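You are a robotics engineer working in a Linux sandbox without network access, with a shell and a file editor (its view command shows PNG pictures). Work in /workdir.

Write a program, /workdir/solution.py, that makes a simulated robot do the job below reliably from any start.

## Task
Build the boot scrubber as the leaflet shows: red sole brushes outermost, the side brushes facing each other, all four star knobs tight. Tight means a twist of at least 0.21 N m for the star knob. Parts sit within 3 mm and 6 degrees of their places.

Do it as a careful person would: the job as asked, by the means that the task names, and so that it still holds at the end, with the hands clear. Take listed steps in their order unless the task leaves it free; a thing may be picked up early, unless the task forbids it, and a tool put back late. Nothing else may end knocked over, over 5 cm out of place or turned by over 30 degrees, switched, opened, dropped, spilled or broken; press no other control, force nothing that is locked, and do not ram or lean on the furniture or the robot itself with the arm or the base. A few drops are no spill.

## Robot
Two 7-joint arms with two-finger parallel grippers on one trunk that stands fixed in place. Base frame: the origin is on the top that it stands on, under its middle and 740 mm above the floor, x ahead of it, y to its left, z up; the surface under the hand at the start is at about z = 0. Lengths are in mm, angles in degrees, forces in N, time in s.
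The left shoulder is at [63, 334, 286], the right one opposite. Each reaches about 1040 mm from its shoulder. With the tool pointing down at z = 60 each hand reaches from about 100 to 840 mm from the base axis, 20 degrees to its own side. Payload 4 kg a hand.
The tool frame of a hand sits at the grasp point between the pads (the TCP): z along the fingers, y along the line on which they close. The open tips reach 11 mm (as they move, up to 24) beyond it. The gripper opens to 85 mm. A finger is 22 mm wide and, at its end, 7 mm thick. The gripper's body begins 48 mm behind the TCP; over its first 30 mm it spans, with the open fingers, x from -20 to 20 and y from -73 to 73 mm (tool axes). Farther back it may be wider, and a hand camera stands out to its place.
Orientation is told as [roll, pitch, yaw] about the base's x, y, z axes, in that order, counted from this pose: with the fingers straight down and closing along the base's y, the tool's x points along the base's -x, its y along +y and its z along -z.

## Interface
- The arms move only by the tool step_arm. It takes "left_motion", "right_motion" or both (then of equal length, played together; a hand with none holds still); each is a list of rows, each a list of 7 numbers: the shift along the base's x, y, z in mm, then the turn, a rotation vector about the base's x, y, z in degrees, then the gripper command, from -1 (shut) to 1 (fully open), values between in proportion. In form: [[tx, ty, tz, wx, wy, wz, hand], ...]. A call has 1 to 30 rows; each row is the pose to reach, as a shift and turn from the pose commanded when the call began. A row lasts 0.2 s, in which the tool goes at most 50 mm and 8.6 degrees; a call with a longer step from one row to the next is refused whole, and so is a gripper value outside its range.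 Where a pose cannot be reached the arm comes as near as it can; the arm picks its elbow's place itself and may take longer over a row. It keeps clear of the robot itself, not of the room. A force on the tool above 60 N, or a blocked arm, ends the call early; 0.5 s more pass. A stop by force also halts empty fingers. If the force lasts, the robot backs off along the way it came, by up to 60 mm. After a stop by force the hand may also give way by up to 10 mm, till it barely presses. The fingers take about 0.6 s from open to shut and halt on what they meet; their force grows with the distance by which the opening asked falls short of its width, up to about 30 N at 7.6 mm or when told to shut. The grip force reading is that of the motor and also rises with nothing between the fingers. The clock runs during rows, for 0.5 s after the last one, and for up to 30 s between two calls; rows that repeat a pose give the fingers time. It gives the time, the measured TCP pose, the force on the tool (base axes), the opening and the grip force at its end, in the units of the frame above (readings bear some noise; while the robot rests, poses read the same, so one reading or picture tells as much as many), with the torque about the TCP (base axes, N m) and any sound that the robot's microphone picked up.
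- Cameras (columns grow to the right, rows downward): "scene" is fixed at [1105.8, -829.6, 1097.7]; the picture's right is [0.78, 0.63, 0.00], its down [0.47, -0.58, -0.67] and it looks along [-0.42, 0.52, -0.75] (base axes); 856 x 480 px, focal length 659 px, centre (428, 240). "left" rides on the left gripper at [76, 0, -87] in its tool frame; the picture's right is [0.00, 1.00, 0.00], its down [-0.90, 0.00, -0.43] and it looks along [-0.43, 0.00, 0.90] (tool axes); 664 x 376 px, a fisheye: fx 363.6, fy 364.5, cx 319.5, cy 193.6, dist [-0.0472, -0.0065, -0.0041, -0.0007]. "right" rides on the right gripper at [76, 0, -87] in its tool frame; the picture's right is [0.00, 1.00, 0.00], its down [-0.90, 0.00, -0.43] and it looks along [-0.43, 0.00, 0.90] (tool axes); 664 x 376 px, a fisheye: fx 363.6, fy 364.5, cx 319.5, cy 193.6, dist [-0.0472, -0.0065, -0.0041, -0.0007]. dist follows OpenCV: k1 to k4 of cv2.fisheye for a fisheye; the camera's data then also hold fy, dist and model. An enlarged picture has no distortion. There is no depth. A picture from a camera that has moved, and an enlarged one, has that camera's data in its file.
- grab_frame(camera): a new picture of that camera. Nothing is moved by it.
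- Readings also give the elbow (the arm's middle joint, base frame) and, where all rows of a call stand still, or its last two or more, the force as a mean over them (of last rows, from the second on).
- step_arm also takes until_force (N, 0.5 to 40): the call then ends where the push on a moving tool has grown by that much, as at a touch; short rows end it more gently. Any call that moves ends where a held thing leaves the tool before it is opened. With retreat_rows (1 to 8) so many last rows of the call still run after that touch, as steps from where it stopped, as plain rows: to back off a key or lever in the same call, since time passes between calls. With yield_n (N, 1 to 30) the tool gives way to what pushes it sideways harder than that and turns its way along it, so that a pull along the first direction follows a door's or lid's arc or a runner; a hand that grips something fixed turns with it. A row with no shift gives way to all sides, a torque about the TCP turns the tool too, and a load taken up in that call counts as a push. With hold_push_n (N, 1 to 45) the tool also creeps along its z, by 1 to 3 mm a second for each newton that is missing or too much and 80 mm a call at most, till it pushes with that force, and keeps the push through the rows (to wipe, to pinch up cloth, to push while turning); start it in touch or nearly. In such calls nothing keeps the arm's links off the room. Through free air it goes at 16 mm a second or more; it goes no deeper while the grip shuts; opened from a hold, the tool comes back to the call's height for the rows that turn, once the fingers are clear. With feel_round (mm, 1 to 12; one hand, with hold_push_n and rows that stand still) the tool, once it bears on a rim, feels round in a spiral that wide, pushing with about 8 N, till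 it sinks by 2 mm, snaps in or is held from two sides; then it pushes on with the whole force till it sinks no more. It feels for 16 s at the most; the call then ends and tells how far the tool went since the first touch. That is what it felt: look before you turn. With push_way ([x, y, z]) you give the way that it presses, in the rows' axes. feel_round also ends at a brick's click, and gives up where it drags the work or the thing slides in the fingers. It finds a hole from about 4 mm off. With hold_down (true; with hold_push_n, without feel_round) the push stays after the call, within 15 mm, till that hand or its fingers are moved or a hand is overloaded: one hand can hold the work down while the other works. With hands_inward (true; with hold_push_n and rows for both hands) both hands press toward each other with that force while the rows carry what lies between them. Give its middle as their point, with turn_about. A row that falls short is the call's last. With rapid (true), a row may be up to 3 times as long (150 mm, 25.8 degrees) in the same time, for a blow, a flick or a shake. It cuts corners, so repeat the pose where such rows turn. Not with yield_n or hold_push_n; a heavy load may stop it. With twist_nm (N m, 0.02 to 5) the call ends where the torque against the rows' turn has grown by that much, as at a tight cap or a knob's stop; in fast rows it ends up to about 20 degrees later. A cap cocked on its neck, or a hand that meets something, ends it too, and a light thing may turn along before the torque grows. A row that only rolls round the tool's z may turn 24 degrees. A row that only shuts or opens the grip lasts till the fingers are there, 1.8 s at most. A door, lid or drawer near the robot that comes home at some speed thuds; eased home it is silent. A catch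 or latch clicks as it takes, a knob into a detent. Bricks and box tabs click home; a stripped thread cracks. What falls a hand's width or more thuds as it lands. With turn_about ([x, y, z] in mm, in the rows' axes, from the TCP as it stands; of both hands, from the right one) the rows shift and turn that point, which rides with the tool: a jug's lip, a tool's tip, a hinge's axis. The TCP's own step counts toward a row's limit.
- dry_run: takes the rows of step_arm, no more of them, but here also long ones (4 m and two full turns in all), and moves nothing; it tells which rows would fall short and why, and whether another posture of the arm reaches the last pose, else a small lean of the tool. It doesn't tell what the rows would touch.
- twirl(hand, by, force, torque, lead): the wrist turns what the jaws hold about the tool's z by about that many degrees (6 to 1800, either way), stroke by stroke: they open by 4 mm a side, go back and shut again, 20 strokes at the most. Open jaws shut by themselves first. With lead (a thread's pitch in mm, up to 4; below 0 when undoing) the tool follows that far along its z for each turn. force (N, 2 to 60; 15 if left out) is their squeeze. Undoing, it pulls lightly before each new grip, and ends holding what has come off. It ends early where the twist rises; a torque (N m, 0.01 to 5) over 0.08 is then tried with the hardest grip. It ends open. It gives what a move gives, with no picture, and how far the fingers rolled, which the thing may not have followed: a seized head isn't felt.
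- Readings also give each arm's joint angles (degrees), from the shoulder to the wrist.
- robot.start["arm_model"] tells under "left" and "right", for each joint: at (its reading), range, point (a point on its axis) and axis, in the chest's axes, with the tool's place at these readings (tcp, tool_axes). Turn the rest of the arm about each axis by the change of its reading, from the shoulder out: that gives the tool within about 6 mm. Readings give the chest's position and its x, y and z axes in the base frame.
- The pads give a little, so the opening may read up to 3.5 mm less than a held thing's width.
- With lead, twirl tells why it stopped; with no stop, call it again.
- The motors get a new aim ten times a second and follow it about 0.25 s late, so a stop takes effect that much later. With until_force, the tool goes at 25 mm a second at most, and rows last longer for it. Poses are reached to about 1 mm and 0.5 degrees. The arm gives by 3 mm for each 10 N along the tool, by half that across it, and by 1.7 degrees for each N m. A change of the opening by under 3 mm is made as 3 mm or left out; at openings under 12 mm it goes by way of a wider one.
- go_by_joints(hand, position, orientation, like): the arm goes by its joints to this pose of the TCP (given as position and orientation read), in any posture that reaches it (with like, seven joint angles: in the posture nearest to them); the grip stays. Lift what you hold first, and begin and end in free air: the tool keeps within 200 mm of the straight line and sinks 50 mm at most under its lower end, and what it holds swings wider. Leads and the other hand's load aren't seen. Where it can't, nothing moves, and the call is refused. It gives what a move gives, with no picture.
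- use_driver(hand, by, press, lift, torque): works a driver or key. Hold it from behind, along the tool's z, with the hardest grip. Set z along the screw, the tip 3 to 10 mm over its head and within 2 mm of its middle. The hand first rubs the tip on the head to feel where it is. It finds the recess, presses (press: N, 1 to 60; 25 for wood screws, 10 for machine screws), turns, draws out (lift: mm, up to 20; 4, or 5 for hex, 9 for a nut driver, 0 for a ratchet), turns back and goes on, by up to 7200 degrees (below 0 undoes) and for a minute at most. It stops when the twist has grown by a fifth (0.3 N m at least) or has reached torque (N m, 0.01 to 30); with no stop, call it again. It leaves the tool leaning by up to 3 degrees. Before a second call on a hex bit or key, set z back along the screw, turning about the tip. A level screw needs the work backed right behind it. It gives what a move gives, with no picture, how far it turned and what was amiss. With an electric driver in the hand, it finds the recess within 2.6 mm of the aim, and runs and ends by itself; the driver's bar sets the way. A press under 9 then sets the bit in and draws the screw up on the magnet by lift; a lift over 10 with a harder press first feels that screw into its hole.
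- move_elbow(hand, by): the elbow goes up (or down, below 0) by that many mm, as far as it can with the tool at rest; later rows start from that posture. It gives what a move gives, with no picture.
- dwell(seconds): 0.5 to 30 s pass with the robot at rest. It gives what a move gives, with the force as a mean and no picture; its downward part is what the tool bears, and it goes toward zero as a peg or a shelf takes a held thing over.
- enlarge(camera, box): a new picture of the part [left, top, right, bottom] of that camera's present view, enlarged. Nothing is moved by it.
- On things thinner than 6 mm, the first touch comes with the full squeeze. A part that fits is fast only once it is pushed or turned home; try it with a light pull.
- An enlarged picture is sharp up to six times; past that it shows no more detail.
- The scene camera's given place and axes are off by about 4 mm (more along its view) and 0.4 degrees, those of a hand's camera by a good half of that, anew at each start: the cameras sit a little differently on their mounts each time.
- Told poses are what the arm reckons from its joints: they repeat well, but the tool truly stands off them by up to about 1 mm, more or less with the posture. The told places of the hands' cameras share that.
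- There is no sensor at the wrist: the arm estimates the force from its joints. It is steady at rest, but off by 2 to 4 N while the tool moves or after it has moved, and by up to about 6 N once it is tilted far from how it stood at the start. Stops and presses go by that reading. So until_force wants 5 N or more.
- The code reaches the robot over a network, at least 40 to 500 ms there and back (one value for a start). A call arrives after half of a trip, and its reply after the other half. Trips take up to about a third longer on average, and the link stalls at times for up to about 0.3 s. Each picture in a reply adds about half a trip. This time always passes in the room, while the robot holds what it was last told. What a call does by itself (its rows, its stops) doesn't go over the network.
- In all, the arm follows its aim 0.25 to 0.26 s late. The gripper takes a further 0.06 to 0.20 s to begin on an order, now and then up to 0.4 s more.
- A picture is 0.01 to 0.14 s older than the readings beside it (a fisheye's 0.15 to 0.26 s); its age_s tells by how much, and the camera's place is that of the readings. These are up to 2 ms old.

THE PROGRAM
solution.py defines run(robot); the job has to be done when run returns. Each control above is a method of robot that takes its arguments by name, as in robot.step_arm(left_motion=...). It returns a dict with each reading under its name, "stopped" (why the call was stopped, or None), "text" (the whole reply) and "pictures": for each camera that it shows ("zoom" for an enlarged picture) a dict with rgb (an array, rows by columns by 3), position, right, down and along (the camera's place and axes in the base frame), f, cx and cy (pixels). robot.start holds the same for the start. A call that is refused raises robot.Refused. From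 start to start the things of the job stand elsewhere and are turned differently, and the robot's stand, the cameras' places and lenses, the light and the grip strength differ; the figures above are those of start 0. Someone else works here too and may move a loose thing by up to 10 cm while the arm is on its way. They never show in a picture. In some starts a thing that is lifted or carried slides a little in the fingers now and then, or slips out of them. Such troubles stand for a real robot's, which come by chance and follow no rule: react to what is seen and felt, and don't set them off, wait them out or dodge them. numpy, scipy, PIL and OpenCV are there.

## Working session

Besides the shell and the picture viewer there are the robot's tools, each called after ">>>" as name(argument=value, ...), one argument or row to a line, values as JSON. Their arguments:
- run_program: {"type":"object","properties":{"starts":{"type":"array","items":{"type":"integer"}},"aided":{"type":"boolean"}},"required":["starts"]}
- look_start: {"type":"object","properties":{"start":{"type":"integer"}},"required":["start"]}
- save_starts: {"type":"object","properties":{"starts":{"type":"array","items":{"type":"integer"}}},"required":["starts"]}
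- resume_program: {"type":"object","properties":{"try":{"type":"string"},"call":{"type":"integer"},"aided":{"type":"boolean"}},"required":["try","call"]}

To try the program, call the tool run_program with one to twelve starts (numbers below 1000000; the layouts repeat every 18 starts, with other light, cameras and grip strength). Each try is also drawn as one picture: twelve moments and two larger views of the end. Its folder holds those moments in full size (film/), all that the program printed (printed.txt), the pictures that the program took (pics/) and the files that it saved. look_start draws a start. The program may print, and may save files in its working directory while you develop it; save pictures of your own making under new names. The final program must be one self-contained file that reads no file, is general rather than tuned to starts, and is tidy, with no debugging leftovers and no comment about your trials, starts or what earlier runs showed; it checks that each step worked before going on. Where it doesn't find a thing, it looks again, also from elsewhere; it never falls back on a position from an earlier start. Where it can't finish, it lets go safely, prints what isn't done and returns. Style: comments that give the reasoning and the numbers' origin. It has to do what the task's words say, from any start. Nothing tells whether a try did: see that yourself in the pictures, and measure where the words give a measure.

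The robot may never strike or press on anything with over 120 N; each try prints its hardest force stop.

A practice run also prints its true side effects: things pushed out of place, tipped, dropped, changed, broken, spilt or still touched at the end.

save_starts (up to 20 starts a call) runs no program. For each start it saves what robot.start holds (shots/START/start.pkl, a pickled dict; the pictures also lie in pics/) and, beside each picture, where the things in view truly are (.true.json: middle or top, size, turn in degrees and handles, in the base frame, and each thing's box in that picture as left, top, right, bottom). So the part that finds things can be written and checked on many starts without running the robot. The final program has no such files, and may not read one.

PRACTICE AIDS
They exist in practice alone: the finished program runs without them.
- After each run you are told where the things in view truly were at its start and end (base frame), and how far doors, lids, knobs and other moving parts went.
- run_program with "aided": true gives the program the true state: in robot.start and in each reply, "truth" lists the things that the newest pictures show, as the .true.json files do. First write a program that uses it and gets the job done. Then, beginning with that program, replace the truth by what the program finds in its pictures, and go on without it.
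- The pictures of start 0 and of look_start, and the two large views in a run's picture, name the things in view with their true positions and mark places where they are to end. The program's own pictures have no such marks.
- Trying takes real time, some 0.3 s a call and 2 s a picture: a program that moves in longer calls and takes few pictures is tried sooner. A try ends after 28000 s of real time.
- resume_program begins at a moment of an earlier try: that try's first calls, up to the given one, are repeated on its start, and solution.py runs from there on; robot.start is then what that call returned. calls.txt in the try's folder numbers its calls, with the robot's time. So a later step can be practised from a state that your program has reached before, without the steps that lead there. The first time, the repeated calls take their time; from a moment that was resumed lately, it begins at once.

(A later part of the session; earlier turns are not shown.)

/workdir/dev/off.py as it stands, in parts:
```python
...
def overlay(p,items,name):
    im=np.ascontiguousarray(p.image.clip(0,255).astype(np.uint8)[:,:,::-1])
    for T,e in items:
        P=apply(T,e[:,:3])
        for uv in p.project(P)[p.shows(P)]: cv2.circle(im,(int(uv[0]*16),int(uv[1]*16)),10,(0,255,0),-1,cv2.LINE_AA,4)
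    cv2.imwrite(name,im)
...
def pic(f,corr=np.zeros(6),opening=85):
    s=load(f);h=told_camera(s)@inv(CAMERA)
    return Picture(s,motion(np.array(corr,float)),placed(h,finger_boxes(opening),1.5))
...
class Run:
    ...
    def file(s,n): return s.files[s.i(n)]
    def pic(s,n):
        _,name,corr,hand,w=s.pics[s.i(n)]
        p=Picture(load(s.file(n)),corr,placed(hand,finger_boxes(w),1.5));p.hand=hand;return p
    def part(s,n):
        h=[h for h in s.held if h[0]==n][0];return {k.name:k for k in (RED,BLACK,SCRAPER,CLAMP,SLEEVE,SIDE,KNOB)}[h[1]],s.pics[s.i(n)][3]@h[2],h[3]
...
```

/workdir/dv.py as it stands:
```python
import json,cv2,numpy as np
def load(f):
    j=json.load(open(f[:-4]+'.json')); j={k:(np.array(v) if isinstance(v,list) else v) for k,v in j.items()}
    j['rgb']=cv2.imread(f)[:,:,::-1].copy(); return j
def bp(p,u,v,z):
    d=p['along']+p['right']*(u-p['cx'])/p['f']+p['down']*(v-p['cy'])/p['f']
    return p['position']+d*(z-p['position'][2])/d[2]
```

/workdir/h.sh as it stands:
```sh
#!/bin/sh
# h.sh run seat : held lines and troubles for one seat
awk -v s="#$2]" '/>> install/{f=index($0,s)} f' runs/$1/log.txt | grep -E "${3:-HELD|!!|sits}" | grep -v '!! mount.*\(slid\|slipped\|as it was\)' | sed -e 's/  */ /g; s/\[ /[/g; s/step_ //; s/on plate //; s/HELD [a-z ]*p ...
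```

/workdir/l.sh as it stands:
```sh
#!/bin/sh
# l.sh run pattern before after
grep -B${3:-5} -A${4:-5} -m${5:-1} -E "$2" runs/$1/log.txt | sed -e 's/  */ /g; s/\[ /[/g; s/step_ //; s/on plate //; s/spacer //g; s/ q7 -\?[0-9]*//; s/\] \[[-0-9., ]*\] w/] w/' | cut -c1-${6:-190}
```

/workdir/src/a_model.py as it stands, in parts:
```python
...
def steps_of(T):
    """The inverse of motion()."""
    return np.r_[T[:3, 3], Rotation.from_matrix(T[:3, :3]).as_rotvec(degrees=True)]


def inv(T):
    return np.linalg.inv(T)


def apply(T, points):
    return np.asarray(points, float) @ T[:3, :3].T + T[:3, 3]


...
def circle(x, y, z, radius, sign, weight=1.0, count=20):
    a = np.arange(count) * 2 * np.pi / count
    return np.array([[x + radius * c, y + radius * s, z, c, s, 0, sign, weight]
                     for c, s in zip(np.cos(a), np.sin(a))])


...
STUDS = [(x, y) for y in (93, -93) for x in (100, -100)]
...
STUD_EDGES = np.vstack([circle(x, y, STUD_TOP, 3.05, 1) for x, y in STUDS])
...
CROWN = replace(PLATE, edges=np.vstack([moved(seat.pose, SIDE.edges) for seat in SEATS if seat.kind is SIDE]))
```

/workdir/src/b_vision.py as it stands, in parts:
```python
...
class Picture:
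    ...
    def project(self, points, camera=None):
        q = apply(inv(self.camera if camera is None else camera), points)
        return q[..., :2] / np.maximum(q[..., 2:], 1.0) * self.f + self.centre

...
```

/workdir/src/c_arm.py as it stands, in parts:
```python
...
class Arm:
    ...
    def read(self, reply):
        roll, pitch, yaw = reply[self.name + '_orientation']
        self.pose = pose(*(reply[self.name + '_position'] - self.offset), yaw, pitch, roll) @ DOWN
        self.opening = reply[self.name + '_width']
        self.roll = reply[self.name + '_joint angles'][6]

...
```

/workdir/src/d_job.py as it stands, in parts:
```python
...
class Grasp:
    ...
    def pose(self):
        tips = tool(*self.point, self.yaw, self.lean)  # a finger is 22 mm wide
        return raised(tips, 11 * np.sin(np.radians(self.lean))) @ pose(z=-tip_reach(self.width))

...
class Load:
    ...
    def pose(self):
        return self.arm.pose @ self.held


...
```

```bash
cd /workdir && ./l.sh 015_start10 'ended 12 mm short' 30 14 1 230
```

```text
 inspect [star knob <512.7 -114.7 95.7 r-0.0 p-0.0 y1.0>] -> <513.0 -113.0 97.0 r-0.0 p-0.0 y20.2> pic504 
 505 r t 1384.2 <513.3 -112.8 156.9 r0.0 p0.1 y-95.7> err [0.3 0.1 -0.2] F [-2.1, -2.6, 0.5] w 46.3 
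 507 r t 1387.1 <513.2 -113.9 124.7 r0.0 p0.1 y-95.7> err [0.2 -0.5 0.5] F [-1.8, -1.4, -0.6] w 46.3 {'until_force': 10} 
 508 r t 1388.7 <513.2 -113.7 125.0 r0.0 p0.1 y-95.7> err [0.2 -0.2 0.7] F [-1.7, -1.4, -0.5] w 31.7 
 510 r t 1390.7 <512.7 -113.7 154.4 r0.0 p0.1 y-95.7> err [-0.4 -0. -0.1] F [-2.2, -1.3, 0.5] w 31.7 
 take [star knob <513.0 -113.0 97.0 r-0.0 p-0.0 y20.2> G(r [513. -113. 101.] y265 l0 w32/46)] -> True pic509 
>> mount [star knob#16] call 510
 511 r t 1393.8 <593.5 -73.0 196.9 r0.0 p0.1 y-158.4> err [-0. 0.8 -0.4] F [-2.1, -1.7, -0.1] w 31.7 
 HELD star knob pic512 slide [0.1 0.2 0. -0. 0. 0. ] <81.9 -52.9 170.7 r-0.1 p-0.0 y-44.0> q [0.55 1. ] w 31.7
 measure_plate [pic512] -> True pic512 plate <511.1 -21.7 -1.3 r-0.0 p-0.0 y1.0> 
 513 r t 1396.1 <611.8 -113.3 150.2 r0.1 p0.1 y-158.3> err [-0.3 -0.6 0.5] F [-2.7, -1.6, 0.5] w 31.7 
 HELD star knob pic514 slide [-0. 0.1 0. -0. 0. -0.2] <99.7 -93.4 123.5 r-0.1 p-0.0 y-44.2> q [0.61 1. ] w 31.7
 515 r t 1398.7 <613.1 -112.3 135.0 r0.1 p0.1 y-158.3> err [0.8 0.3 0.3] F [-0.2, -1.4, 0.2] w 31.7 
 516 r t 1400.7 <612.4 -111.6 132.7 r-0.0 p0.1 y-158.3> err [0.1 1. 8. ] F [-0.2, -1.4, 0.0] w 31.7 {'until_force': 8} ["stopped in row 6 (right hand): the force on the tool changed by as much as was asked; the commanded pose now 
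 517 r t 1405.4 <613.6 -113.8 132.3 r-0.4 p-0.1 y51.4> F [-1.8, -2.7, 6.9] w 30.7 {'hold_push_n': 8} 
 518 r t 1408.0 <612.6 -111.9 138.4 r-0.1 p0.0 y51.5> err [-1. 1.9 -4.9] F [-1.8, -1.9, -1.4] w 30.7 {'until_force': 20} 
 bites [star knob#16 <0.0 0.0 0.0 r0.0 p0.0 y0.0>] -> False pic514 
 519 r t 1409.5 <612.0 -112.0 148.5 r-0.1 p0.0 y51.5> err [-1.6 1.8 -4.8] F [-2.2, -2.1, -0.7] w 30.7 
 520 r t 1410.7 <614.1 -114.6 153.1 r-0.4 p0.0 y51.5> err [0.5 -0.8 -0.2] F [-1.5, -1.2, -1.1] w 30.7 
 521 r t 1415.7 <613.5 -112.9 134.7 r-0.2 p0.3 y-158.8> err [0.2 -0.3 0. ] F [-2.9, -1.8, -0.2] w 30.7 
 522 r t 1417.6 <613.8 -112.7 133.3 r-0.2 p0.2 y-158.8> err [0.5 -0.1 8.6] F [-3.2, -1.7, 0.0] w 30.7 {'until_force': 8} ["stopped in row 5 (right hand): the force on the tool changed by as much as was asked; the commanded pose no
 523 r t 1422.3 <614.5 -113.3 132.9 r0.0 p0.1 y51.3> F [-0.4, -1.9, 7.8] w 30.7 {'hold_push_n': 8} 
 524 r t 1425.0 <614.5 -113.3 133.0 r-0.1 p0.1 y51.2> err [-0. -0. -10.9] F [5.0, -0.5, -9.7] w 30.7 {'until_force': 20} 
 bites [star knob#16 <1.0 0.0 0.0 r0.0 p0.0 y0.0>] -> True pic514 
 525 r t 1426.8 <614.5 -113.3 132.9 r0.0 p0.1 y51.2> err [-0. -0. -11.] F [-2.1, -1.8, 0.1] w 37.2 
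 526 r t 1427.8 <613.6 -113.1 157.6 r-0.1 p0.1 y51.2> err [-0.9 0.2 -4.4] F [-1.8, -1.7, -0.4] w 37.2 
 527 r t 1428.8 <614.9 -112.8 162.1 r0.0 p0.1 y51.2> err [0.4 0.5 0.1] F [-2.3, -1.4, -0.5] w 37.2 
 528 r t 1431.5 <614.1 -112.5 161.5 r-0.3 p0.2 y-13.3> err [-0.5 0.6 -0.6] F [-1.2, -1.6, 0.1] w 37.2 ['right hand out of reach, approached as far as the arm can: row 4 (row 4: joint 7 at its end (1 is at the shoulder); short by 0
 529 r t 1433.0 <614.1 -112.5 161.6 r-0.3 p0.2 y-13.2> err [11.7 4.4 -0.6] F [-1.3, -1.8, -0.1] w 85.3 ['right hand out of reach, approached as far as the arm can: row 1 (row 1: joint 7 at its end (1 is at the shoulder); short by 
 530 r t 1434.0 <614.1 -112.5 161.6 r-0.3 p0.2 y-13.2> err [11.7 4.4 -0.6] F [-1.3, -1.7, -0.1] w 85.3 ['right hand out of reach, approached as far as the arm can: row 1 (row 1: joint 7 at its end (1 is at the shoulder); short by 
 !! knob_gap the right hand ended 12 mm short (None)
 531 r t 1435.3 <614.1 -112.5 161.6 r-0.3 p0.2 y-13.2> err [103. -59.9 -106.1] F [-1.2, -1.6, -0.1] w 85.3 ['right hand out of reach, approached as far as the arm can: row 2 (row 2: joint 7 at its end (1 is at the shoulder); short
 532 r t 1436.3 <614.1 -112.5 161.6 r-0.3 p0.2 y-13.2> err [103. -59.9 -106.1] F [-1.1, -1.6, 0.0] w 85.3 ['right hand out of reach, approached as far as the arm can: row 1 (row 1: joint 7 at its end (1 is at the shoulder); short 
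 533 r t 1437.5 <614.3 -112.5 162.6 r-0.3 p0.2 y-13.2> err [103.2 -59.9 -105.1] F [-0.9, -2.0, 0.2] w 85.3 ['right hand out of reach, approached as far as the arm can: row 2 (row 2: joint 7 at its end (1 is at the shoulder); short
 534 r t 1438.6 <614.3 -112.5 162.5 r-0.3 p0.2 y-13.2> err [103.2 -59.9 -105.2] F [-0.9, -2.2, 0.1] w 85.3 ['right hand out of reach, approached as far as the arm can: row 1 (row 1: joint 7 at its end (1 is at the shoulder); short
 535 r t 1439.6 <614.3 -112.5 162.5 r-0.3 p0.2 y-13.2> err [103.2 -59.9 -105.2] F [-1.1, -2.1, 0.2] w 85.3 ['right hand out of reach, approached as far as the arm can: row 1 (row 1: joint 7 at its end (1 is at the shoulder); short
 536 r t 1440.6 <614.3 -112.5 162.5 r-0.3 p0.2 y-13.2> err [103.2 -59.9 -105.2] F [-1.0, -2.1, 0.3] w 85.3 ['right hand out of reach, approached as far as the arm can: row 1 (row 1: joint 7 at its end (1 is at the shoulder); short
 537 r t 1441.7 <614.3 -112.5 162.5 r-0.3 p0.2 y-13.2> err [103.2 -59.9 -105.2] F [-0.9, -1.9, 0.2] w 85.3 ['right hand out of reach, approached as far as the arm can: row 1 (row 1: joint 7 at its end (1 is at the shoulder); short
 538 r t 1442.7 <614.3 -112.5 162.5 r-0.3 p0.2 y-13.2> err [103.2 -59.9 -105.2] F [-0.9, -2.2, 0.3] w 85.3 ['right hand out of reach, approached as far as the arm can: row 1 (row 1: joint 7 at its end (1 is at the shoulder); short
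 539 r t 1443.7 <614.3 -112.5 162.5 r-0.3 p0.2 y-13.2> err [103.2 -59.9 -105.2] F [-1.0, -2.0, 0.2] w 85.3 ['right hand out of reach, approached as far as the arm can: row 1 (row 1: joint 7 at its end (1 is at the shoulder); short
 540 r t 1444.7 <614.3 -112.5 162.5 r-0.3 p0.2 y-13.2> err [103.2 -59.9 -105.2] F [-1.0, -2.0, 0.2] w 85.3 ['right hand out of reach, approached as far as the arm can: row 1 (row 1: joint 7 at its end (1 is at the shoulder); short
 541 r t 1445.8 <614.3 -112.5 162.5 r-0.3 p0.2 y-13.2> err [103.2 -59.9 -105.2] F [-1.1, -2.2, 0.1] w 85.3 ['right hand out of reach, approached as far as the arm can: row 1 (row 1: joint 7 at its end (1 is at the shoulder); short
 542 r t 1446.8 <614.3 -112.5 162.5 r-0.3 p0.2 y-13.2> err [103.2 -59.9 -105.2] F [-1.0, -2.0, 0.1] w 85.3 ['right hand out of reach, approached as far as the arm can: row 1 (row 1: joint 7 at its end (1 is at the shoulder); short
 543 r t 1447.9 <614.3 -112.5 162.5 r-0.3 p0.2 y-13.2> err [103.2 -59.9 -105.2] F [-1.1, -2.0, 0.0] w 85.3 ['right hand out of reach, approached as far as the arm can: row 1 (row 1: joint 7 at its end (1 is at the shoulder); short
 544 r t 1448.9 <614.3 -112.5 162.5 r-0.3 p0.2 y-13.2> err [103.2 -59.9 -105.2] F [-0.9, -2.1, 0.0] w 85.3 ['right hand out of reach, approached as far as the arm can: row 1 (row 1: joint 7 at its end (1 is at the shoulder); short
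```

```bash
cd /workdir && ./h.sh 015_start17 16 '.' 200 | head -70
```

```text
>> install [star knob#16] call 455
>> fetch [star knob#16] call 455
 456 l t 1132.5 <632.6 459.2 81.7 r0.1 p25.7 y90.3> err [-0.2 0.1 -0.3] F [0.0, -0.1, 0.3] w 85.1 
 loose [pic457 star knob 5.00] -> [<632.8 428.1 5.0 r0.0 p0.0 y28.2> <703.0 431.2 5.0 r0.0 p0.0 y28.4>] pic457 
 inspect [star knob <632.8 428.2 5.0 r0.0 p0.0 y28.4>] -> <632.8 428.1 5.0 r0 p0.0 y28.3> pic457 
 458 l t 1136.1 <632.0 428.1 64.3 r0.2 p0.1 y92.6> err [-0.8 0 -0.9] F [0.5, -0.7, -0.8] w 46.4 
 460 l t 1138.5 <633.0 427.7 31.9 r0.2 p0.1 y92.6> err [0.1 -0.4 -0.3] F [0.8, -0.5, 0.5] w 46.4 {'until_force': 10} 
 461 l t 1140.0 <632.9 427.9 32.2 r-0.1 p-0.3 y92.6> err [0 -0.1 0.1] F [-0.6, -1.1, 0.0] w 31.9 
 463 l t 1141.5 <632.5 427.9 62.1 r-0.1 p-0.3 y92.6> err [-0.4 -0.1 0.1] F [-0.4, -0.3, -2.9] w 31.9 
 take [star knob <632.8 428.1 5.0 r0 p0.0 y28.3> G(l [632.8 428.1 9. ] y93 l0 w32/46)] -> True pic462 
>> set_down [<571.4 -99.7 95.8 r0 p0 y-3.1>] call 463
 464 l t 1146.3 <571.7 -100.4 168.4 r0.1 p-0.2 y139.9> err [-0.2 -0.3 0.5] F [-0.1, -1.0, -0.9] w 31.9 
 465 l t 1149.8 <572.2 -101.3 124.2 r0.2 p0.0 y139.8> err [0.3 -1.2 5.3] F [0.6, 0.0, 7.3] w 31.9 {'until_force': 10} 
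 466 l t 1151.6 <572.0 -101.3 124.1 r0.3 p0.0 y139.8> err [0.1 -1.2 5.2] F [0.7, 0.2, 0.3] w 36.9 
 467 l t 1152.8 <572.1 -99.6 161.3 r-0.3 p-0.2 y140.3> err [0.2 0.5 -0.7] F [-0.5, -3.2, -2.0] w 36.9 
 468 l t 1157.6 <420.6 469.0 300.1 r-0.1 p-0.2 y180.0> err [0.6 -1. 0.1] F [0.7, -1.0, -0.6] w 36.9 
 469 r t 1161.7 <571.4 -130.8 172.5 r0.4 p25.5 y-89.8> err [0 -0.2 -0.3] F [0.1, 1.9, -2.3] w 85.1 
 loose [pic470 star knob 95.79] -> [<571.6 -98.5 95.8 r0.0 p0.0 y24.1>] pic470 
 inspect [star knob <571.4 -99.7 95.8 r0 p0 y-3.1>] -> <571.1 -98.1 97.0 r0 p0 y24.0> pic470 
 471 r t 1164.3 <570.6 -98.3 156.7 r0.0 p0.1 y-91.7> err [-0.5 -0.2 -0.5] F [0.0, 1.2, -2.5] w 46.0 
 473 r t 1166.8 <571.5 -97.8 124.2 r0.0 p0.1 y-91.7> err [0.3 0.6 0 ] F [-1.3, 1.8, -1.2] w 46.0 {'until_force': 10} 
 474 r t 1168.0 <571.5 -97.8 124.1 r0.0 p0.1 y-91.7> err [0.2 0.4 -0.1] F [-1.2, 2.0, -1.0] w 31.5 
 476 r t 1169.5 <571.1 -98.5 154.3 r0.0 p0.1 y-91.7> err [-0.3 -0.4 0.2] F [-1.4, 2.9, -3.8] w 31.5 
 take [star knob <571.1 -98.1 97.0 r0 p0 y24.0> G(r [571.1 -98.1 101. ] y268 l0 w32/46)] -> True pic475 
>> mount [star knob#16] call 476
 477 r t 1172.5 <655.7 -66.1 197.2 r0.0 p-0.1 y-159.5> err [0.4 -0.5 -0.2] F [-0.9, 1.5, -2.3] w 31.5 
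 478 [-0.1 0.1 0 0 0 0.7] <82.0 -54.6 171.7 r-0.2 p0.0 y-40.2> q [0.68 0.95] w 31.5
 measure_plate [pic478] -> True pic478 plate <576.9 -5.8 0.1 r0 p0.0 y-2.5> 
 479 r t 1174.4 <673.0 -102.9 149.8 r-0.1 p0.1 y-159.6> err [-0.1 0.4 -0.3] F [-0.3, 2.7, -2.2] w 31.5 
 480 [0 0 0 0 0 0.3] <100.1 -92.7 122.8 r0.0 p0.1 y-41.2> q [0.63 0.95] w 31.5
 481 r t 1176.5 <673.3 -103.2 135.0 r-0.1 p0.1 y-159.6> err [0.1 0.1 -0.1] F [0.0, 2.5, -1.6] w 31.5 
 482 r t 1178.3 <673.8 -103.2 131.8 r-0.1 p0.1 y-159.6> err [0.6 0.1 6.7] F [-0.8, 2.3, -0.4] w 31.5 {'until_force': 8} ["stopped in row 6 (right hand): the force on the tool changed by as much as was
 483 r t 1182.8 <676.3 -105.0 131.1 r-0.4 p-0.1 y50.3> F [-0.1, -0.3, 5.7] w 31.2 {'hold_push_n': 8} 
 484 r t 1185.2 <674.0 -103.6 134.5 r0.1 p0.1 y50.4> err [-2.3 1.4 -7.6] F [-0.3, 2.2, -2.9] w 31.2 {'until_force': 20} 
 bites [star knob#16 <0.0 0.0 0.0 r0.0 p0.0 y0.0>] -> False pic480 
 485 r t 1186.5 <673.7 -103.6 144.5 r0.0 p0.1 y50.4> err [-2.6 1.4 -7.6] F [-0.5, 2.2, -0.9] w 31.2 
 486 r t 1187.7 <676.3 -104.0 152.7 r-0.5 p0.0 y50.5> err [0 1. 0.6] F [-1.2, 1.3, -2.7] w 31.2 
 487 r t 1192.5 <674.0 -103.0 134.8 r-0.1 p0.1 y-159.7> err [-0.2 0.3 -0.3] F [0.4, 1.5, -2.3] w 31.2 
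 488 r t 1194.3 <674.3 -102.8 132.2 r-0.1 p0.0 y-159.8> err [0.1 0.5 7.1] F [0.3, 3.1, -1.3] w 31.2 {'until_force': 8} ["stopped in row 6 (right hand): the force on the tool changed by as much as was 
 489 r t 1198.8 <676.3 -104.0 130.9 r-0.3 p0.0 y50.2> F [-1.5, 0.1, 7.2] w 31.2 {'hold_push_n': 8} 
 490 r t 1201.3 <674.7 -103.2 134.9 r0 p0.2 y50.2> err [-1.6 0.8 -7. ] F [-0.9, 1.5, -3.4] w 31.2 {'until_force': 20} 
 bites [star knob#16 <1.0 0.0 0.0 r0.0 p0.0 y0.0>] -> False pic480 
 491 r t 1202.5 <674.4 -102.9 144.9 r0 p0.2 y50.2> err [-1.9 1.1 -7. ] F [-1.0, 1.2, -1.4] w 31.2 
 492 r t 1203.5 <676.3 -103.9 151.7 r-0.5 p-0.3 y50.3> err [0 0.1 -0.2] F [-0.8, 2.3, -1.9] w 31.2 
 493 r t 1208.4 <672.2 -103.2 135.1 r-0.1 p0.0 y-159.6> err [0 0 0.] F [-0.1, 2.1, -1.1] w 31.2 
 494 r t 1210.4 <672.4 -103.2 131.8 r-0.1 p0.0 y-159.7> err [0.2 0 6.7] F [-0.8, 1.6, -1.1] w 31.2 {'until_force': 8} ["stopped in row 7 (right hand): the force on the tool changed by as much as was a
 495 r t 1214.9 <674.2 -105.2 131.2 r-0.5 p-0.3 y50.4> F [0.2, -0.7, 5.7] w 31.2 {'hold_push_n': 8} 
 496 r t 1217.3 <672.3 -102.8 134.8 r-0.1 p-0.1 y50.5> err [-1.9 2.4 -7.4] F [0.1, 1.7, -2.0] w 31.2 {'until_force': 20} 
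 bites [star knob#16 <-1.0 0.0 0.0 r0.0 p0.0 y0.0>] -> False pic480 
 497 r t 1218.6 <671.9 -102.7 145.3 r-0.2 p-0.1 y50.5> err [-2.3 2.5 -6.9] F [-1.8, 0.3, -1.7] w 31.2 
 498 r t 1219.6 <674.6 -105.8 151.5 r-0.1 p-0.1 y50.5> err [0.4 -0.6 -0.7] F [0.2, 1.9, -2.9] w 31.2 
 499 r t 1224.4 <673.9 -102.7 134.5 r-0.2 p0.2 y-159.9> err [0.7 -0.4 -0.6] F [-1.1, 2.9, -1.5] w 31.2 
 500 r t 1226.2 <673.7 -102.6 132.2 r-0.2 p0.1 y-159.9> err [0.5 -0.3 7.1] F [-0.7, 3.6, -0.5] w 31.2 {'until_force': 8} ["stopped in row 6 (right hand): the force on the tool changed by as much as wa
 501 r t 1231.0 <676.0 -104.5 131.1 r-0.5 p0.1 y49.8> F [1.3, -0.2, 4.5] w 31.2 {'hold_push_n': 8} 
 502 r t 1233.4 <673.3 -102.8 135.0 r-0.1 p0.3 y50.0> err [-2.7 1.7 -7.1] F [0.1, 0.7, -3.3] w 31.2 {'until_force': 20} 
 bites [star knob#16 <0.0 1.0 0.0 r0.0 p0.0 y0.0>] -> False pic480 
 503 r t 1234.6 <673.8 -103.3 144.9 r-0.1 p0.3 y50.0> err [-2.2 1.2 -7.2] F [0.6, 3.9, -2.9] w 31.2 
 504 r t 1235.7 <676.0 -104.3 152.2 r-0.6 p-0.3 y50.0> err [0 0.2 0.1] F [0.6, 2.1, -2.5] w 31.2 
 505 r t 1240.5 <673.5 -103.6 135.0 r0.1 p0.1 y-159.9> err [0.4 0.7 -0.1] F [0.5, 1.4, -2.8] w 30.8 
 506 r t 1242.3 <673.7 -103.7 132.0 r0.1 p0.0 y-159.9> err [0.6 0.6 6.9] F [0.0, 1.7, -1.6] w 30.8 {'until_force': 8} ["stopped in row 6 (right hand): the force on the tool changed by as much as was a
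 507 r t 1246.9 <675.6 -105.2 131.3 r-0.2 p0.2 y50.0> F [-0.1, -0.9, 7.8] w 30.8 {'hold_push_n': 8} 
 508 r t 1249.3 <674.2 -104.0 135.0 r0.1 p0.3 y50.1> err [-1.4 1.2 -7.3] F [-0.3, 1.8, -2.2] w 30.8 {'until_force': 20} 
 bites [star knob#16 <0.0 -1.0 0.0 r0.0 p0.0 y0.0>] -> False pic480 
 509 r t 1250.7 <674.0 -103.9 144.8 r0.1 p0.3 y50.2> err [-1.6 1.3 -7.5] F [1.3, 2.8, -2.6] w 30.8 
 510 r t 1251.8 <675.5 -105.4 151.6 r-0.3 p0.4 y50.1> err [-0.1 -0.2 -0.7] F [-1.7, 2.3, -2.9] w 30.8 
 511 r t 1256.7 <672.8 -103.2 134.8 r0.0 p-0.1 y-159.9> err [-0.4 0.1 -0.3] F [-0.9, 3.6, -2.7] w 30.8 
 512 r t 1258.4 <672.9 -103.1 132.1 r0.0 p-0.1 y-159.9> err [-0.3 0.2 7. ] F [-1.4, 1.6, -0.8] w 30.8 {'until_force': 8} ["stopped in row 6 (right hand): the force on the tool changed by as much as wa
 513 r t 1262.9 <674.7 -105.0 131.4 r-0.4 p-0.1 y49.8> F [1.8, -1.5, 6.9] w 30.8 {'hold_push_n': 8} 
 514 r t 1265.4 <672.6 -102.9 134.8 r0.0 p0.1 y50.0> err [-2.1 2.1 -7.6] F [-1.1, 1.2, -1.0] w 30.8 {'until_force': 20} 
 bites [star knob#16 <0.0 0.0 0.0 r0.0 p0.0 y0.5>] -> False pic480 
```

```bash
cd /workdir && grep -E '^\s+(51[5-9]|52[0-9]|4[0-9][0-9]) ' runs/015_start10/log.txt | awk '{for(i=1;i<=NF;i++) if($i=="q7") q=$(i+1); print $1,$2,$3,$11,"q7",q}' | tr '\n' ';' | cut -c1-3000; echo; grep -E 'measure_plate|find_plate|knob_gap|calibrate \[.*->' runs/015_start17/log.txt | sed 's/  */ /g' | head -40 | cut -c1-150
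```

```text
400 step_ l y5.0> q7 167;401 step_ l y165.0> q7 20;402 step_ l y154.8> q7 31;404 step_ l y154.8> q7 30;405 step_ l y154.8> q7 31;406 twirl l y-25.7> q7 161;407 step_ l y-25.7> q7 162;408 step_ l y134.6> q7 50;409 step_ l y155.0> q7 33;411 step_ l y154.9> q7 32;412 step_ l y154.9> q7 33;413 twirl l y-25.6> q7 161;414 step_ l y-25.6> q7 162;415 step_ l y134.9> q7 51;416 step_ l y154.7> q7 34;418 step_ l y154.6> q7 33;419 step_ l y154.6> q7 34;420 twirl l y112.5> q7 70;421 step_ l y112.6> q7 69;422 step_ l y172.5> q7 13;423 step_ l y154.7> q7 31;425 step_ l y154.7> q7 31;426 step_ l y154.7> q7 31;427 twirl l y141.1> q7 44;428 step_ l y141.1> q7 42;429 step_ l y89.7> q7 134;431 step_ l y88.2> q7 113;433 step_ l y88.2> q7 113;434 step_ l y88.2> q7 113;436 step_ l y88.2> q7 112;437 step_ l y143.1> q7 6;439 step_ l y143.6> q7 13;441 step_ l y143.6> q7 13;442 step_ l y143.6> q7 13;443 step_ l y-6.7> q7 135;444 step_ l y-6.6> q7 135;445 step_ l y-6.6> q7 135;446 step_ l y-6.6> q7 137;447 step_ l y-6.6> q7 136;448 step_ l y113.4> q7 68;449 step_ l y143.4> q7 43;451 step_ l y143.3> q7 43;452 step_ l y143.3> q7 45;453 twirl l y-67.1> q7 167;454 step_ l y-67.1> q7 168;455 step_ l y93.2> q7 76;456 step_ l y143.2> q7 35;458 step_ l y143.2> q7 36;459 step_ l y143.2> q7 37;460 twirl l y-66.6> q7 167;461 step_ l y-66.6> q7 168;462 step_ l y93.5> q7 76;463 step_ l y143.2> q7 36;465 step_ l y143.2> q7 37;466 step_ l y143.2> q7 38;467 twirl l y126.5> q7 51;468 step_ l y126.5> q7 48;469 step_ l y166.8> q7 25;470 step_ l y143.2> q7 47;472 step_ l y143.2> q7 47;473 step_ l y143.2> q7 48;474 twirl l y42.7> q7 79;475 step_ l y42.7> q7 81;476 step_ l y122.8> q7 34;477 step_ l y143.4> q7 16;479 step_ l y143.4> q7 17;480 step_ l y143.4> q7 18;481 twirl l y130.9> q7 27;482 step_ l y130.8>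 q7 25;483 step_ l y151.3> q7 14;484 step_ l y143.5> q7 20;486 step_ l y143.0> q7 22;487 step_ l y143.1> q7 23;488 twirl l y129.9> q7 33;489 step_ l y129.9> q7 30;490 step_ l y90.1> q7 131;492 step_ l y88.2> q7 116;494 step_ l y88.2> q7 117;495 step_ l y88.2> q7 117;497 step_ l y88.2> q7 116;498 step_ l y135.3> q7 14;499 step_ l y135.6> q7 15;515 step_ r y-158.3> q7 27;516 step_ r y-158.3> q7 27;517 step_ r y51.4> q7 -115;518 step_ r y51.5> q7 -115;519 step_ r y51.5> q7 -116;520 step_ r y51.5> q7 -116;521 step_ r y-158.8> q7 24;522 step_ r y-158.8> q7 24;523 step_ r y51.3> q7 -117;524 step_ r y51.2> q7 -117;525 step_ r y51.2> q7 -117;526 step_ r y51.2> q7 -118;527 step_ r y51.2> q7 -118;528 step_ r y-13.3> q7 -175;529 step_ r y-13.2> q7 -175;

 find_plate [] -> None pic7 plate <576.1 -7.7 0.0 r0.0 p0.0 y-3.8> 
 calibrate [right] -> None pic17 corr [ 0.48 -1.1 0.87 -0.26 -0.18 -0.05] 
 calibrate [left] -> None pic28 corr [ 0.04 -1.32 -1.24 0.02 -0.09 -0.24] 
 measure_plate [pic41] -> True pic41 plate <575.3 -8.6 -0.2 r0.0 p-0.0 y-3.7> 
 measure_plate [pic62] -> True pic62 plate <575.4 -8.8 -0.5 r0.0 p-0.0 y-3.7> 
 measure_plate [pic83] -> True pic83 plate <575.3 -8.8 -0.3 r0.0 p0.0 y-3.8> 
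 measure_plate [pic104] -> True pic104 plate <575.4 -8.7 -0.2 r0.0 p-0.0 y-3.8> 
 measure_plate [pic125] -> True pic125 plate <575.6 -8.9 -0.3 r0.0 p-0.0 y-3.7> 
 measure_plate [pic146] -> True pic146 plate <575.5 -8.6 -0.4 r0.0 p-0.0 y-3.7> 
 measure_plate [pic172] -> True pic172 plate <575.8 -9.1 -0.5 r-0.0 p0.0 y-3.6> 
 measure_plate [pic198] -> True pic198 plate <575.3 -8.8 -0.3 r0.0 p0.0 y-3.8> 
 measure_plate [pic217] -> True pic217 plate <576.0 -8.9 -0.4 r-0.0 p0.0 y-3.6> 
 measure_plate [pic239] -> True pic239 plate <575.4 -8.7 -0.3 r0.0 p-0.0 y-3.7> 
 measure_plate [pic260] -> True pic260 plate <575.4 -8.2 -0.6 r0.0 p-0.0 y-3.7> 
 measure_plate [pic281] -> True pic281 plate <575.3 -8.6 -0.7 r0.0 p0.0 y-3.7> 
 measure_plate [pic300] -> True pic300 plate <575.0 -8.2 -0.4 r0.0 p-0.0 y-3.7> 
 measure_plate [pic321] -> True pic321 plate <575.8 -9.3 -0.3 r-0.0 p-0.0 y-3.6> 
 measure_plate [pic344] -> True pic344 plate <575.5 -9.3 -0.3 r-0.0 p0.0 y-3.6> 
 measure_plate [pic365] -> True pic365 plate <576.2 -9.2 -0.4 r-0.0 p0.0 y-3.3> 
 knob_gap [star knob#14] -> [left 6.29] pic377 
 knob_gap [star knob#14] -> [left 3.81] pic384 
 knob_gap [star knob#14] -> [left 1.02] pic391 
 knob_gap [star knob#14] -> [left -0.19] pic398 
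 knob_gap [star knob#14] -> [left 0.27] pic405 
 measure_plate [pic419] -> True pic419 plate <576.5 -6.9 -1.2 r-0.0 p-0.0 y-3.1> 
 knob_gap [star knob#15] -> [left 7.11] pic431 
 knob_gap [star knob#15] -> [left 3.45] pic438 
 knob_gap [star knob#15] -> [left 1.31] pic445 
 knob_gap [star knob#15] -> [left 0.45] pic451 
 measure_plate [pic478] -> True pic478 plate <576.9 -5.8 0.1 r-0.0 p0.0 y-2.5> 
 measure_plate [pic531] -> True pic531 plate <579.4 -6.5 -0.0 r-0.0 p0.0 y-2.6> 
 knob_gap [star knob#16] -> [right None] pic535 
 measure_plate [pic577] -> False pic577 plate <579.4 -6.5 -0.0 r-0.0 p0.0 y-2.6> 
 find_plate [] -> None pic588 plate <575.4 -8.2 0.0 r0.0 p0.0 y-3.8> 
 knob_gap [star knob#16] -> [right None] pic592 
 measure_plate [pic616] -> True pic616 plate <575.9 -7.9 0.3 r0.0 p-0.0 y-4.1> 
 knob_gap [star knob#16] -> [right None] pic619 
 measure_plate [pic643] -> True pic643 plate <575.9 -8.1 0.2 r0.0 p-0.0 y-4.1> 
 knob_gap [star knob#16] -> [right None] pic646 
 measure_plate [pic670] -> False pic670 plate <575.9 -8.1 0.2 r0.0 p-0.0 y-4.1> 
```

```bash
cd /workdir && python3 - <<'EOF'
exec(open('/workdir/dev/off.py').read())
R=Run('015_start17')
ims=[]
for n in (478,480):
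    k,T,P=R.part(n);p=R.pic(n)
    overlay(p,[(P,STUD_EDGES),(P,CROWN.edges)],'/tmp/o.png');ims.append(cv2.imread('/tmp/o.png'))
print(ims[0].shape)
cv2.imwrite('pics/a.png',np.hstack(ims))
EOF
```

```text
(664, 664, 3)
```

View /workdir/pics/a.png

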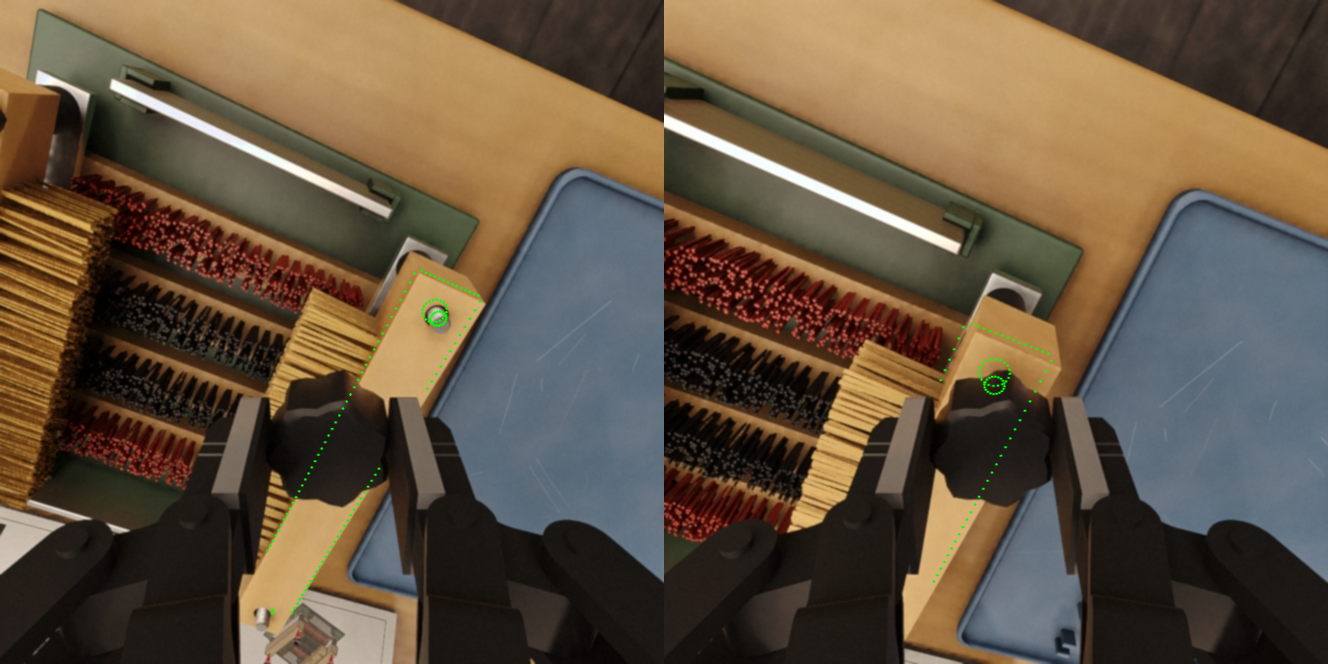

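```bash
cd /workdir && cat > dev/t16.py <<'EOF'
exec(open('/workdir/dev/off.py').read())
import re
def knob_pics(run):
    R=Run(run);L=open(R.d+'/log.txt').read().split('\n');out=[];seat=0;Ps=[]
    for l in L:
        m=re.match(r'>> install \[.*#(\d+)',l)
        if m: seat=int(m[1])
        m=re.match(r'\s+measure_plate \[pic(\d+)\] -> (\w+) .*plate <(\S+) (\S+) (\S+) .* y(\S+)>',l)
        if m:
            v=[float(m[i]) for i in (3,4,5,6)]
            if 8<=seat<14: Ps.append(v)
            if seat>=14 and any(h[0]==int(m[1]) for h in R.held): out.append((int(m[1]),seat,v))
    return R,pose(*np.median(Ps,0)),out
if __name__=='__main__':
  rows=[]
  for run in ('012_start4','012_start7','015_start10','015_start17'):
    R,P,out=knob_pics(run);row=[]
    for n,seat,v in out[:4]:
        p=R.pic(n);x,y=STUDS[seat-14]
        print(run,n,seat,steps_of(inv(P)@pose(*v))[[0,1,2,5]])
        uv=p.project(apply(P,[x,y,105]));im=cv2.imread(R.file(n))
        c=cv2.resize(cv2.getRectSubPix(im,(48,48),tuple(map(float,uv))),(288,288),interpolation=cv2.INTER_CUBIC)
        for q in p.project(apply(P,circle(x,y,105,3.05,1)[:,:3])): cv2.circle(c,tuple(((q-uv)*6+143.5).astype(int).tolist()),1,(0,255,0),-1)
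        row.append(c)
    while len(row)<4: row.append(0*row[0])
    rows.append(np.hstack(row))
  cv2.imwrite('pics/a.png',np.vstack(rows))
EOF
python3 dev/t16.py
```

```text
012_start4 371 14 [-0.19  1.32  0.   -0.  ]
012_start4 413 15 [ 0.42  1.37  0.   -0.1 ]
012_start4 455 16 [ 0.1  2.3  0.  -0.1]
012_start7 398 14 [ 0.4  -0.01  0.    0.3 ]
012_start7 440 15 [1.09 0.16 0.   0.2 ]
015_start10 391 14 [-0.3  0.7 -1.1  0.5]
015_start10 438 15 [ 0.01  1.8  -1.    0.7 ]
015_start10 512 16 [ 0.01  1.8  -1.    0.7 ]
015_start17 365 14 [ 0.83 -0.5  -0.05  0.4 ]
015_start17 419 15 [ 0.98  1.82 -0.85  0.6 ]
015_start17 478 16 [1.31 2.94 0.45 1.2 ]
```

View /workdir/pics/a.png

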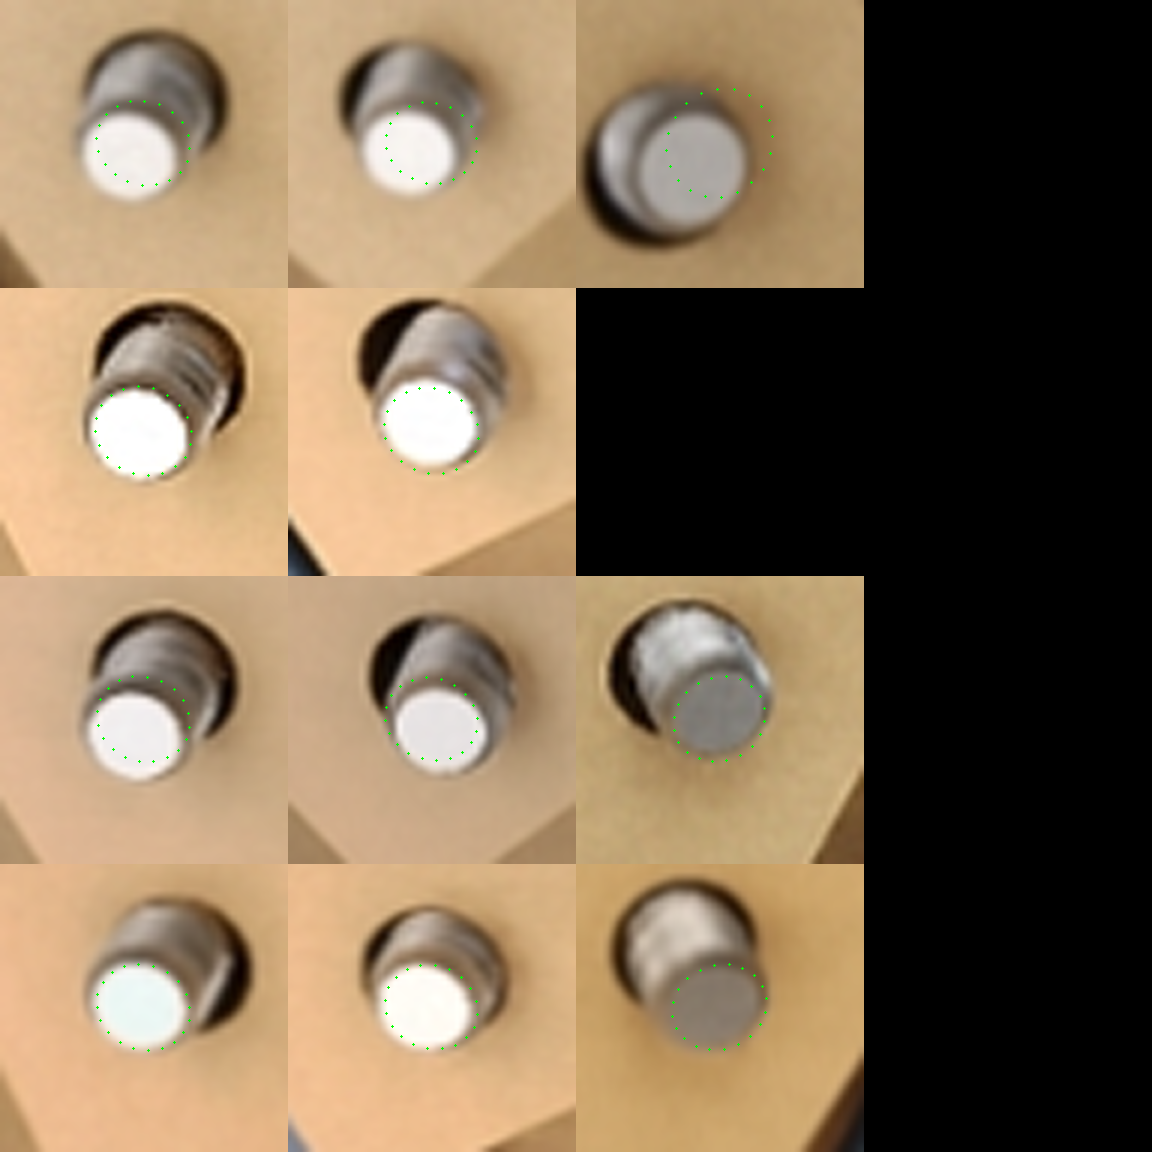

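```bash
cd /workdir && ./l.sh 015_start17 "doesn't go in" 1 75 1 215 | grep -vE '^ [0-9]+ [lr] t .* w 8[45]\.[0-9] *$' | cut -c1-215
```

```text
 522 r t 1283.8 <674.6 -104.9 151.9 r-0.6 p-0.1 y50.1> err [-0.3 -0.3 -0.4] F [-0.2, 0.9, -2.9] w 30.8 
 !! mount the star knob doesn't go in
 523 r t 1285.0 <674.5 -104.8 152.1 r-0.6 p-0.1 y50.1> err [-0.3 -0.1 -0.1] F [0.8, 1.5, -3.0] w 30.8 
 524 r t 1286.0 <674.6 -105.3 162.1 r-0.6 p-0.1 y50.1> err [-0.1 -0.6 -0.1] F [0.2, 1.4, -2.9] w 30.8 
>> set_down [<573.9 -48.2 97.0 r-0.0 p0.0 y23.9>] call 524
 525 r t 1290.9 <574.2 -48.1 187.6 r0.2 p-0.1 y-151.2> err [-0. 0.2 0.6] F [0.5, 1.1, -2.7] w 30.8 
 526 r t 1292.1 <573.7 -48.5 169.1 r0.2 p-0.1 y-151.4> err [-0.5 -0.2 0.1] F [-1.3, -0.8, -3.1] w 30.8 
 527 r t 1295.5 <574.6 -48.4 119.7 r0.2 p-0.1 y-151.4> err [0.4 -0.1 -0.3] F [0.5, 2.4, -1.2] w 30.8 {'until_force': 10} 
 528 r t 1296.8 <574.7 -48.4 119.8 r0.2 p-0.1 y-151.4> err [0.4 -0.1 -0.1] F [0.3, 2.5, -1.0] w 37.2 
 529 r t 1298.2 <574.6 -48.4 162.8 r0.2 p-0.1 y-151.4> err [0.1 -0. 0.8] F [0.0, 1.5, -0.9] w 37.2 
 measure_plate [pic531] -> True pic531 plate <579.4 -6.5 -0.0 r-0.0 p0.0 y-2.6> 
 knob_gap [star knob#16] -> [right None] pic535 
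 sits [star knob#16] -> False pic535 [[0.16 0.61 0.01 -0. -0. -0.1 ] 0.77]
>> fetch [star knob#16] call 535
 loose [pic540 star knob 5.00] -> [<701.3 430.9 5.0 r0.0 p0.0 y27.5>] pic540 
 loose [pic540 star knob 20.00] -> [<698.0 426.9 20.0 r0.0 p0.0 y28.6>] pic540 
 loose [pic540 star knob 33.00] -> [<694.8 424.1 33.0 r0.0 p0.0 y27.4>] pic540 
 loose [pic542 star knob 5.00] -> [<702.6 431.1 5.0 r0.0 p0.0 y28.3>] pic542 
 inspect [star knob <701.3 430.9 5.0 r0.0 p0.0 y27.5>] -> <702.6 431.1 5.0 r-0.0 p0.0 y28.3> pic542 
 543 l t 1350.0 <702.3 431.2 65.2 r0.0 p-0.1 y92.8> err [-0.3 0.1 0. ] F [-0.5, -0.8, -0.3] w 46.0 
 545 l t 1352.5 <702.5 431.6 32.5 r0.0 p-0.1 y92.8> err [-0.2 0.5 0.4] F [1.0, -1.5, 1.0] w 46.0 {'until_force': 10} 
 546 l t 1353.9 <702.5 431.6 32.4 r0.0 p-0.1 y92.5> err [-0.1 0.3 0.2] F [1.2, -1.3, 1.2] w 31.9 
 548 l t 1355.4 <702.7 431.4 62.7 r-0.0 p-0.1 y92.4> err [0.1 0. 0.4] F [1.9, -0.6, -2.0] w 31.9 
 take [star knob <702.6 431.1 5.0 r-0.0 p0.0 y28.3> G(l [702.6 431.1 9. ] y93 l0 w32/46)] -> True pic547 
>> set_down [<573.9 -48.2 97.0 r-0.0 p0.0 y23.9>] call 548
 549 l t 1360.2 <573.7 -48.5 168.9 r0.0 p-0.1 y143.5> err [0.1 -0.4 -0.4] F [0.2, 0.8, 0.1] w 31.9 
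 550 l t 1363.6 <573.7 -48.0 119.7 r0.0 p-0.1 y143.5> err [0.1 0.1 -0.6] F [-0.3, 0.1, 1.0] w 31.9 {'until_force': 10} 
 551 l t 1364.8 <574.0 -48.0 120.6 r0.0 p-0.1 y143.5> err [0.4 0.1 0.5] F [-0.3, 0.8, 0.7] w 37.2 
 552 l t 1366.0 <573.9 -47.7 161.9 r0.0 p-0.1 y143.5> err [0.2 0.4 -0.1] F [0.0, -1.2, -2.1] w 36.9 
 553 l t 1370.2 <420.3 469.9 299.4 r0.2 p0.1 y179.9> err [0.3 -0.1 -0.6] F [0.7, -1.5, 1.1] w 36.9 
 inspect [star knob <573.9 -48.2 97.0 r-0.0 p0.0 y23.9>] -> None pic555 
 loose [pic568 star knob 20.00] -> [<302.9 64.5 20.0 r0.0 p0.0 y14.3> <479.7 95.2 20.0 r0.0 p0.0 y29.5>] pic568 
 inspect [star knob <479.7 95.2 20.0 r0.0 p0.0 y29.5>] -> None pic570 
 inspect [star knob <302.9 64.5 20.0 r0.0 p0.0 y14.3>] -> None pic572 
 !! fetch no star knob is to be had
 measure_plate [pic577] -> False pic577 plate <579.4 -6.5 -0.0 r-0.0 p0.0 y-2.6> 
 find_plate [] -> None pic588 plate <575.4 -8.2 0.0 r0.0 p0.0 y-3.8> 
 knob_gap [star knob#16] -> [right None] pic592 
 sits [star knob#16] -> False pic592 [[0.16 0.61 0.01 -0. -0. -0.1 ] 0.77]
>> fetch [star knob#16] call 592
```

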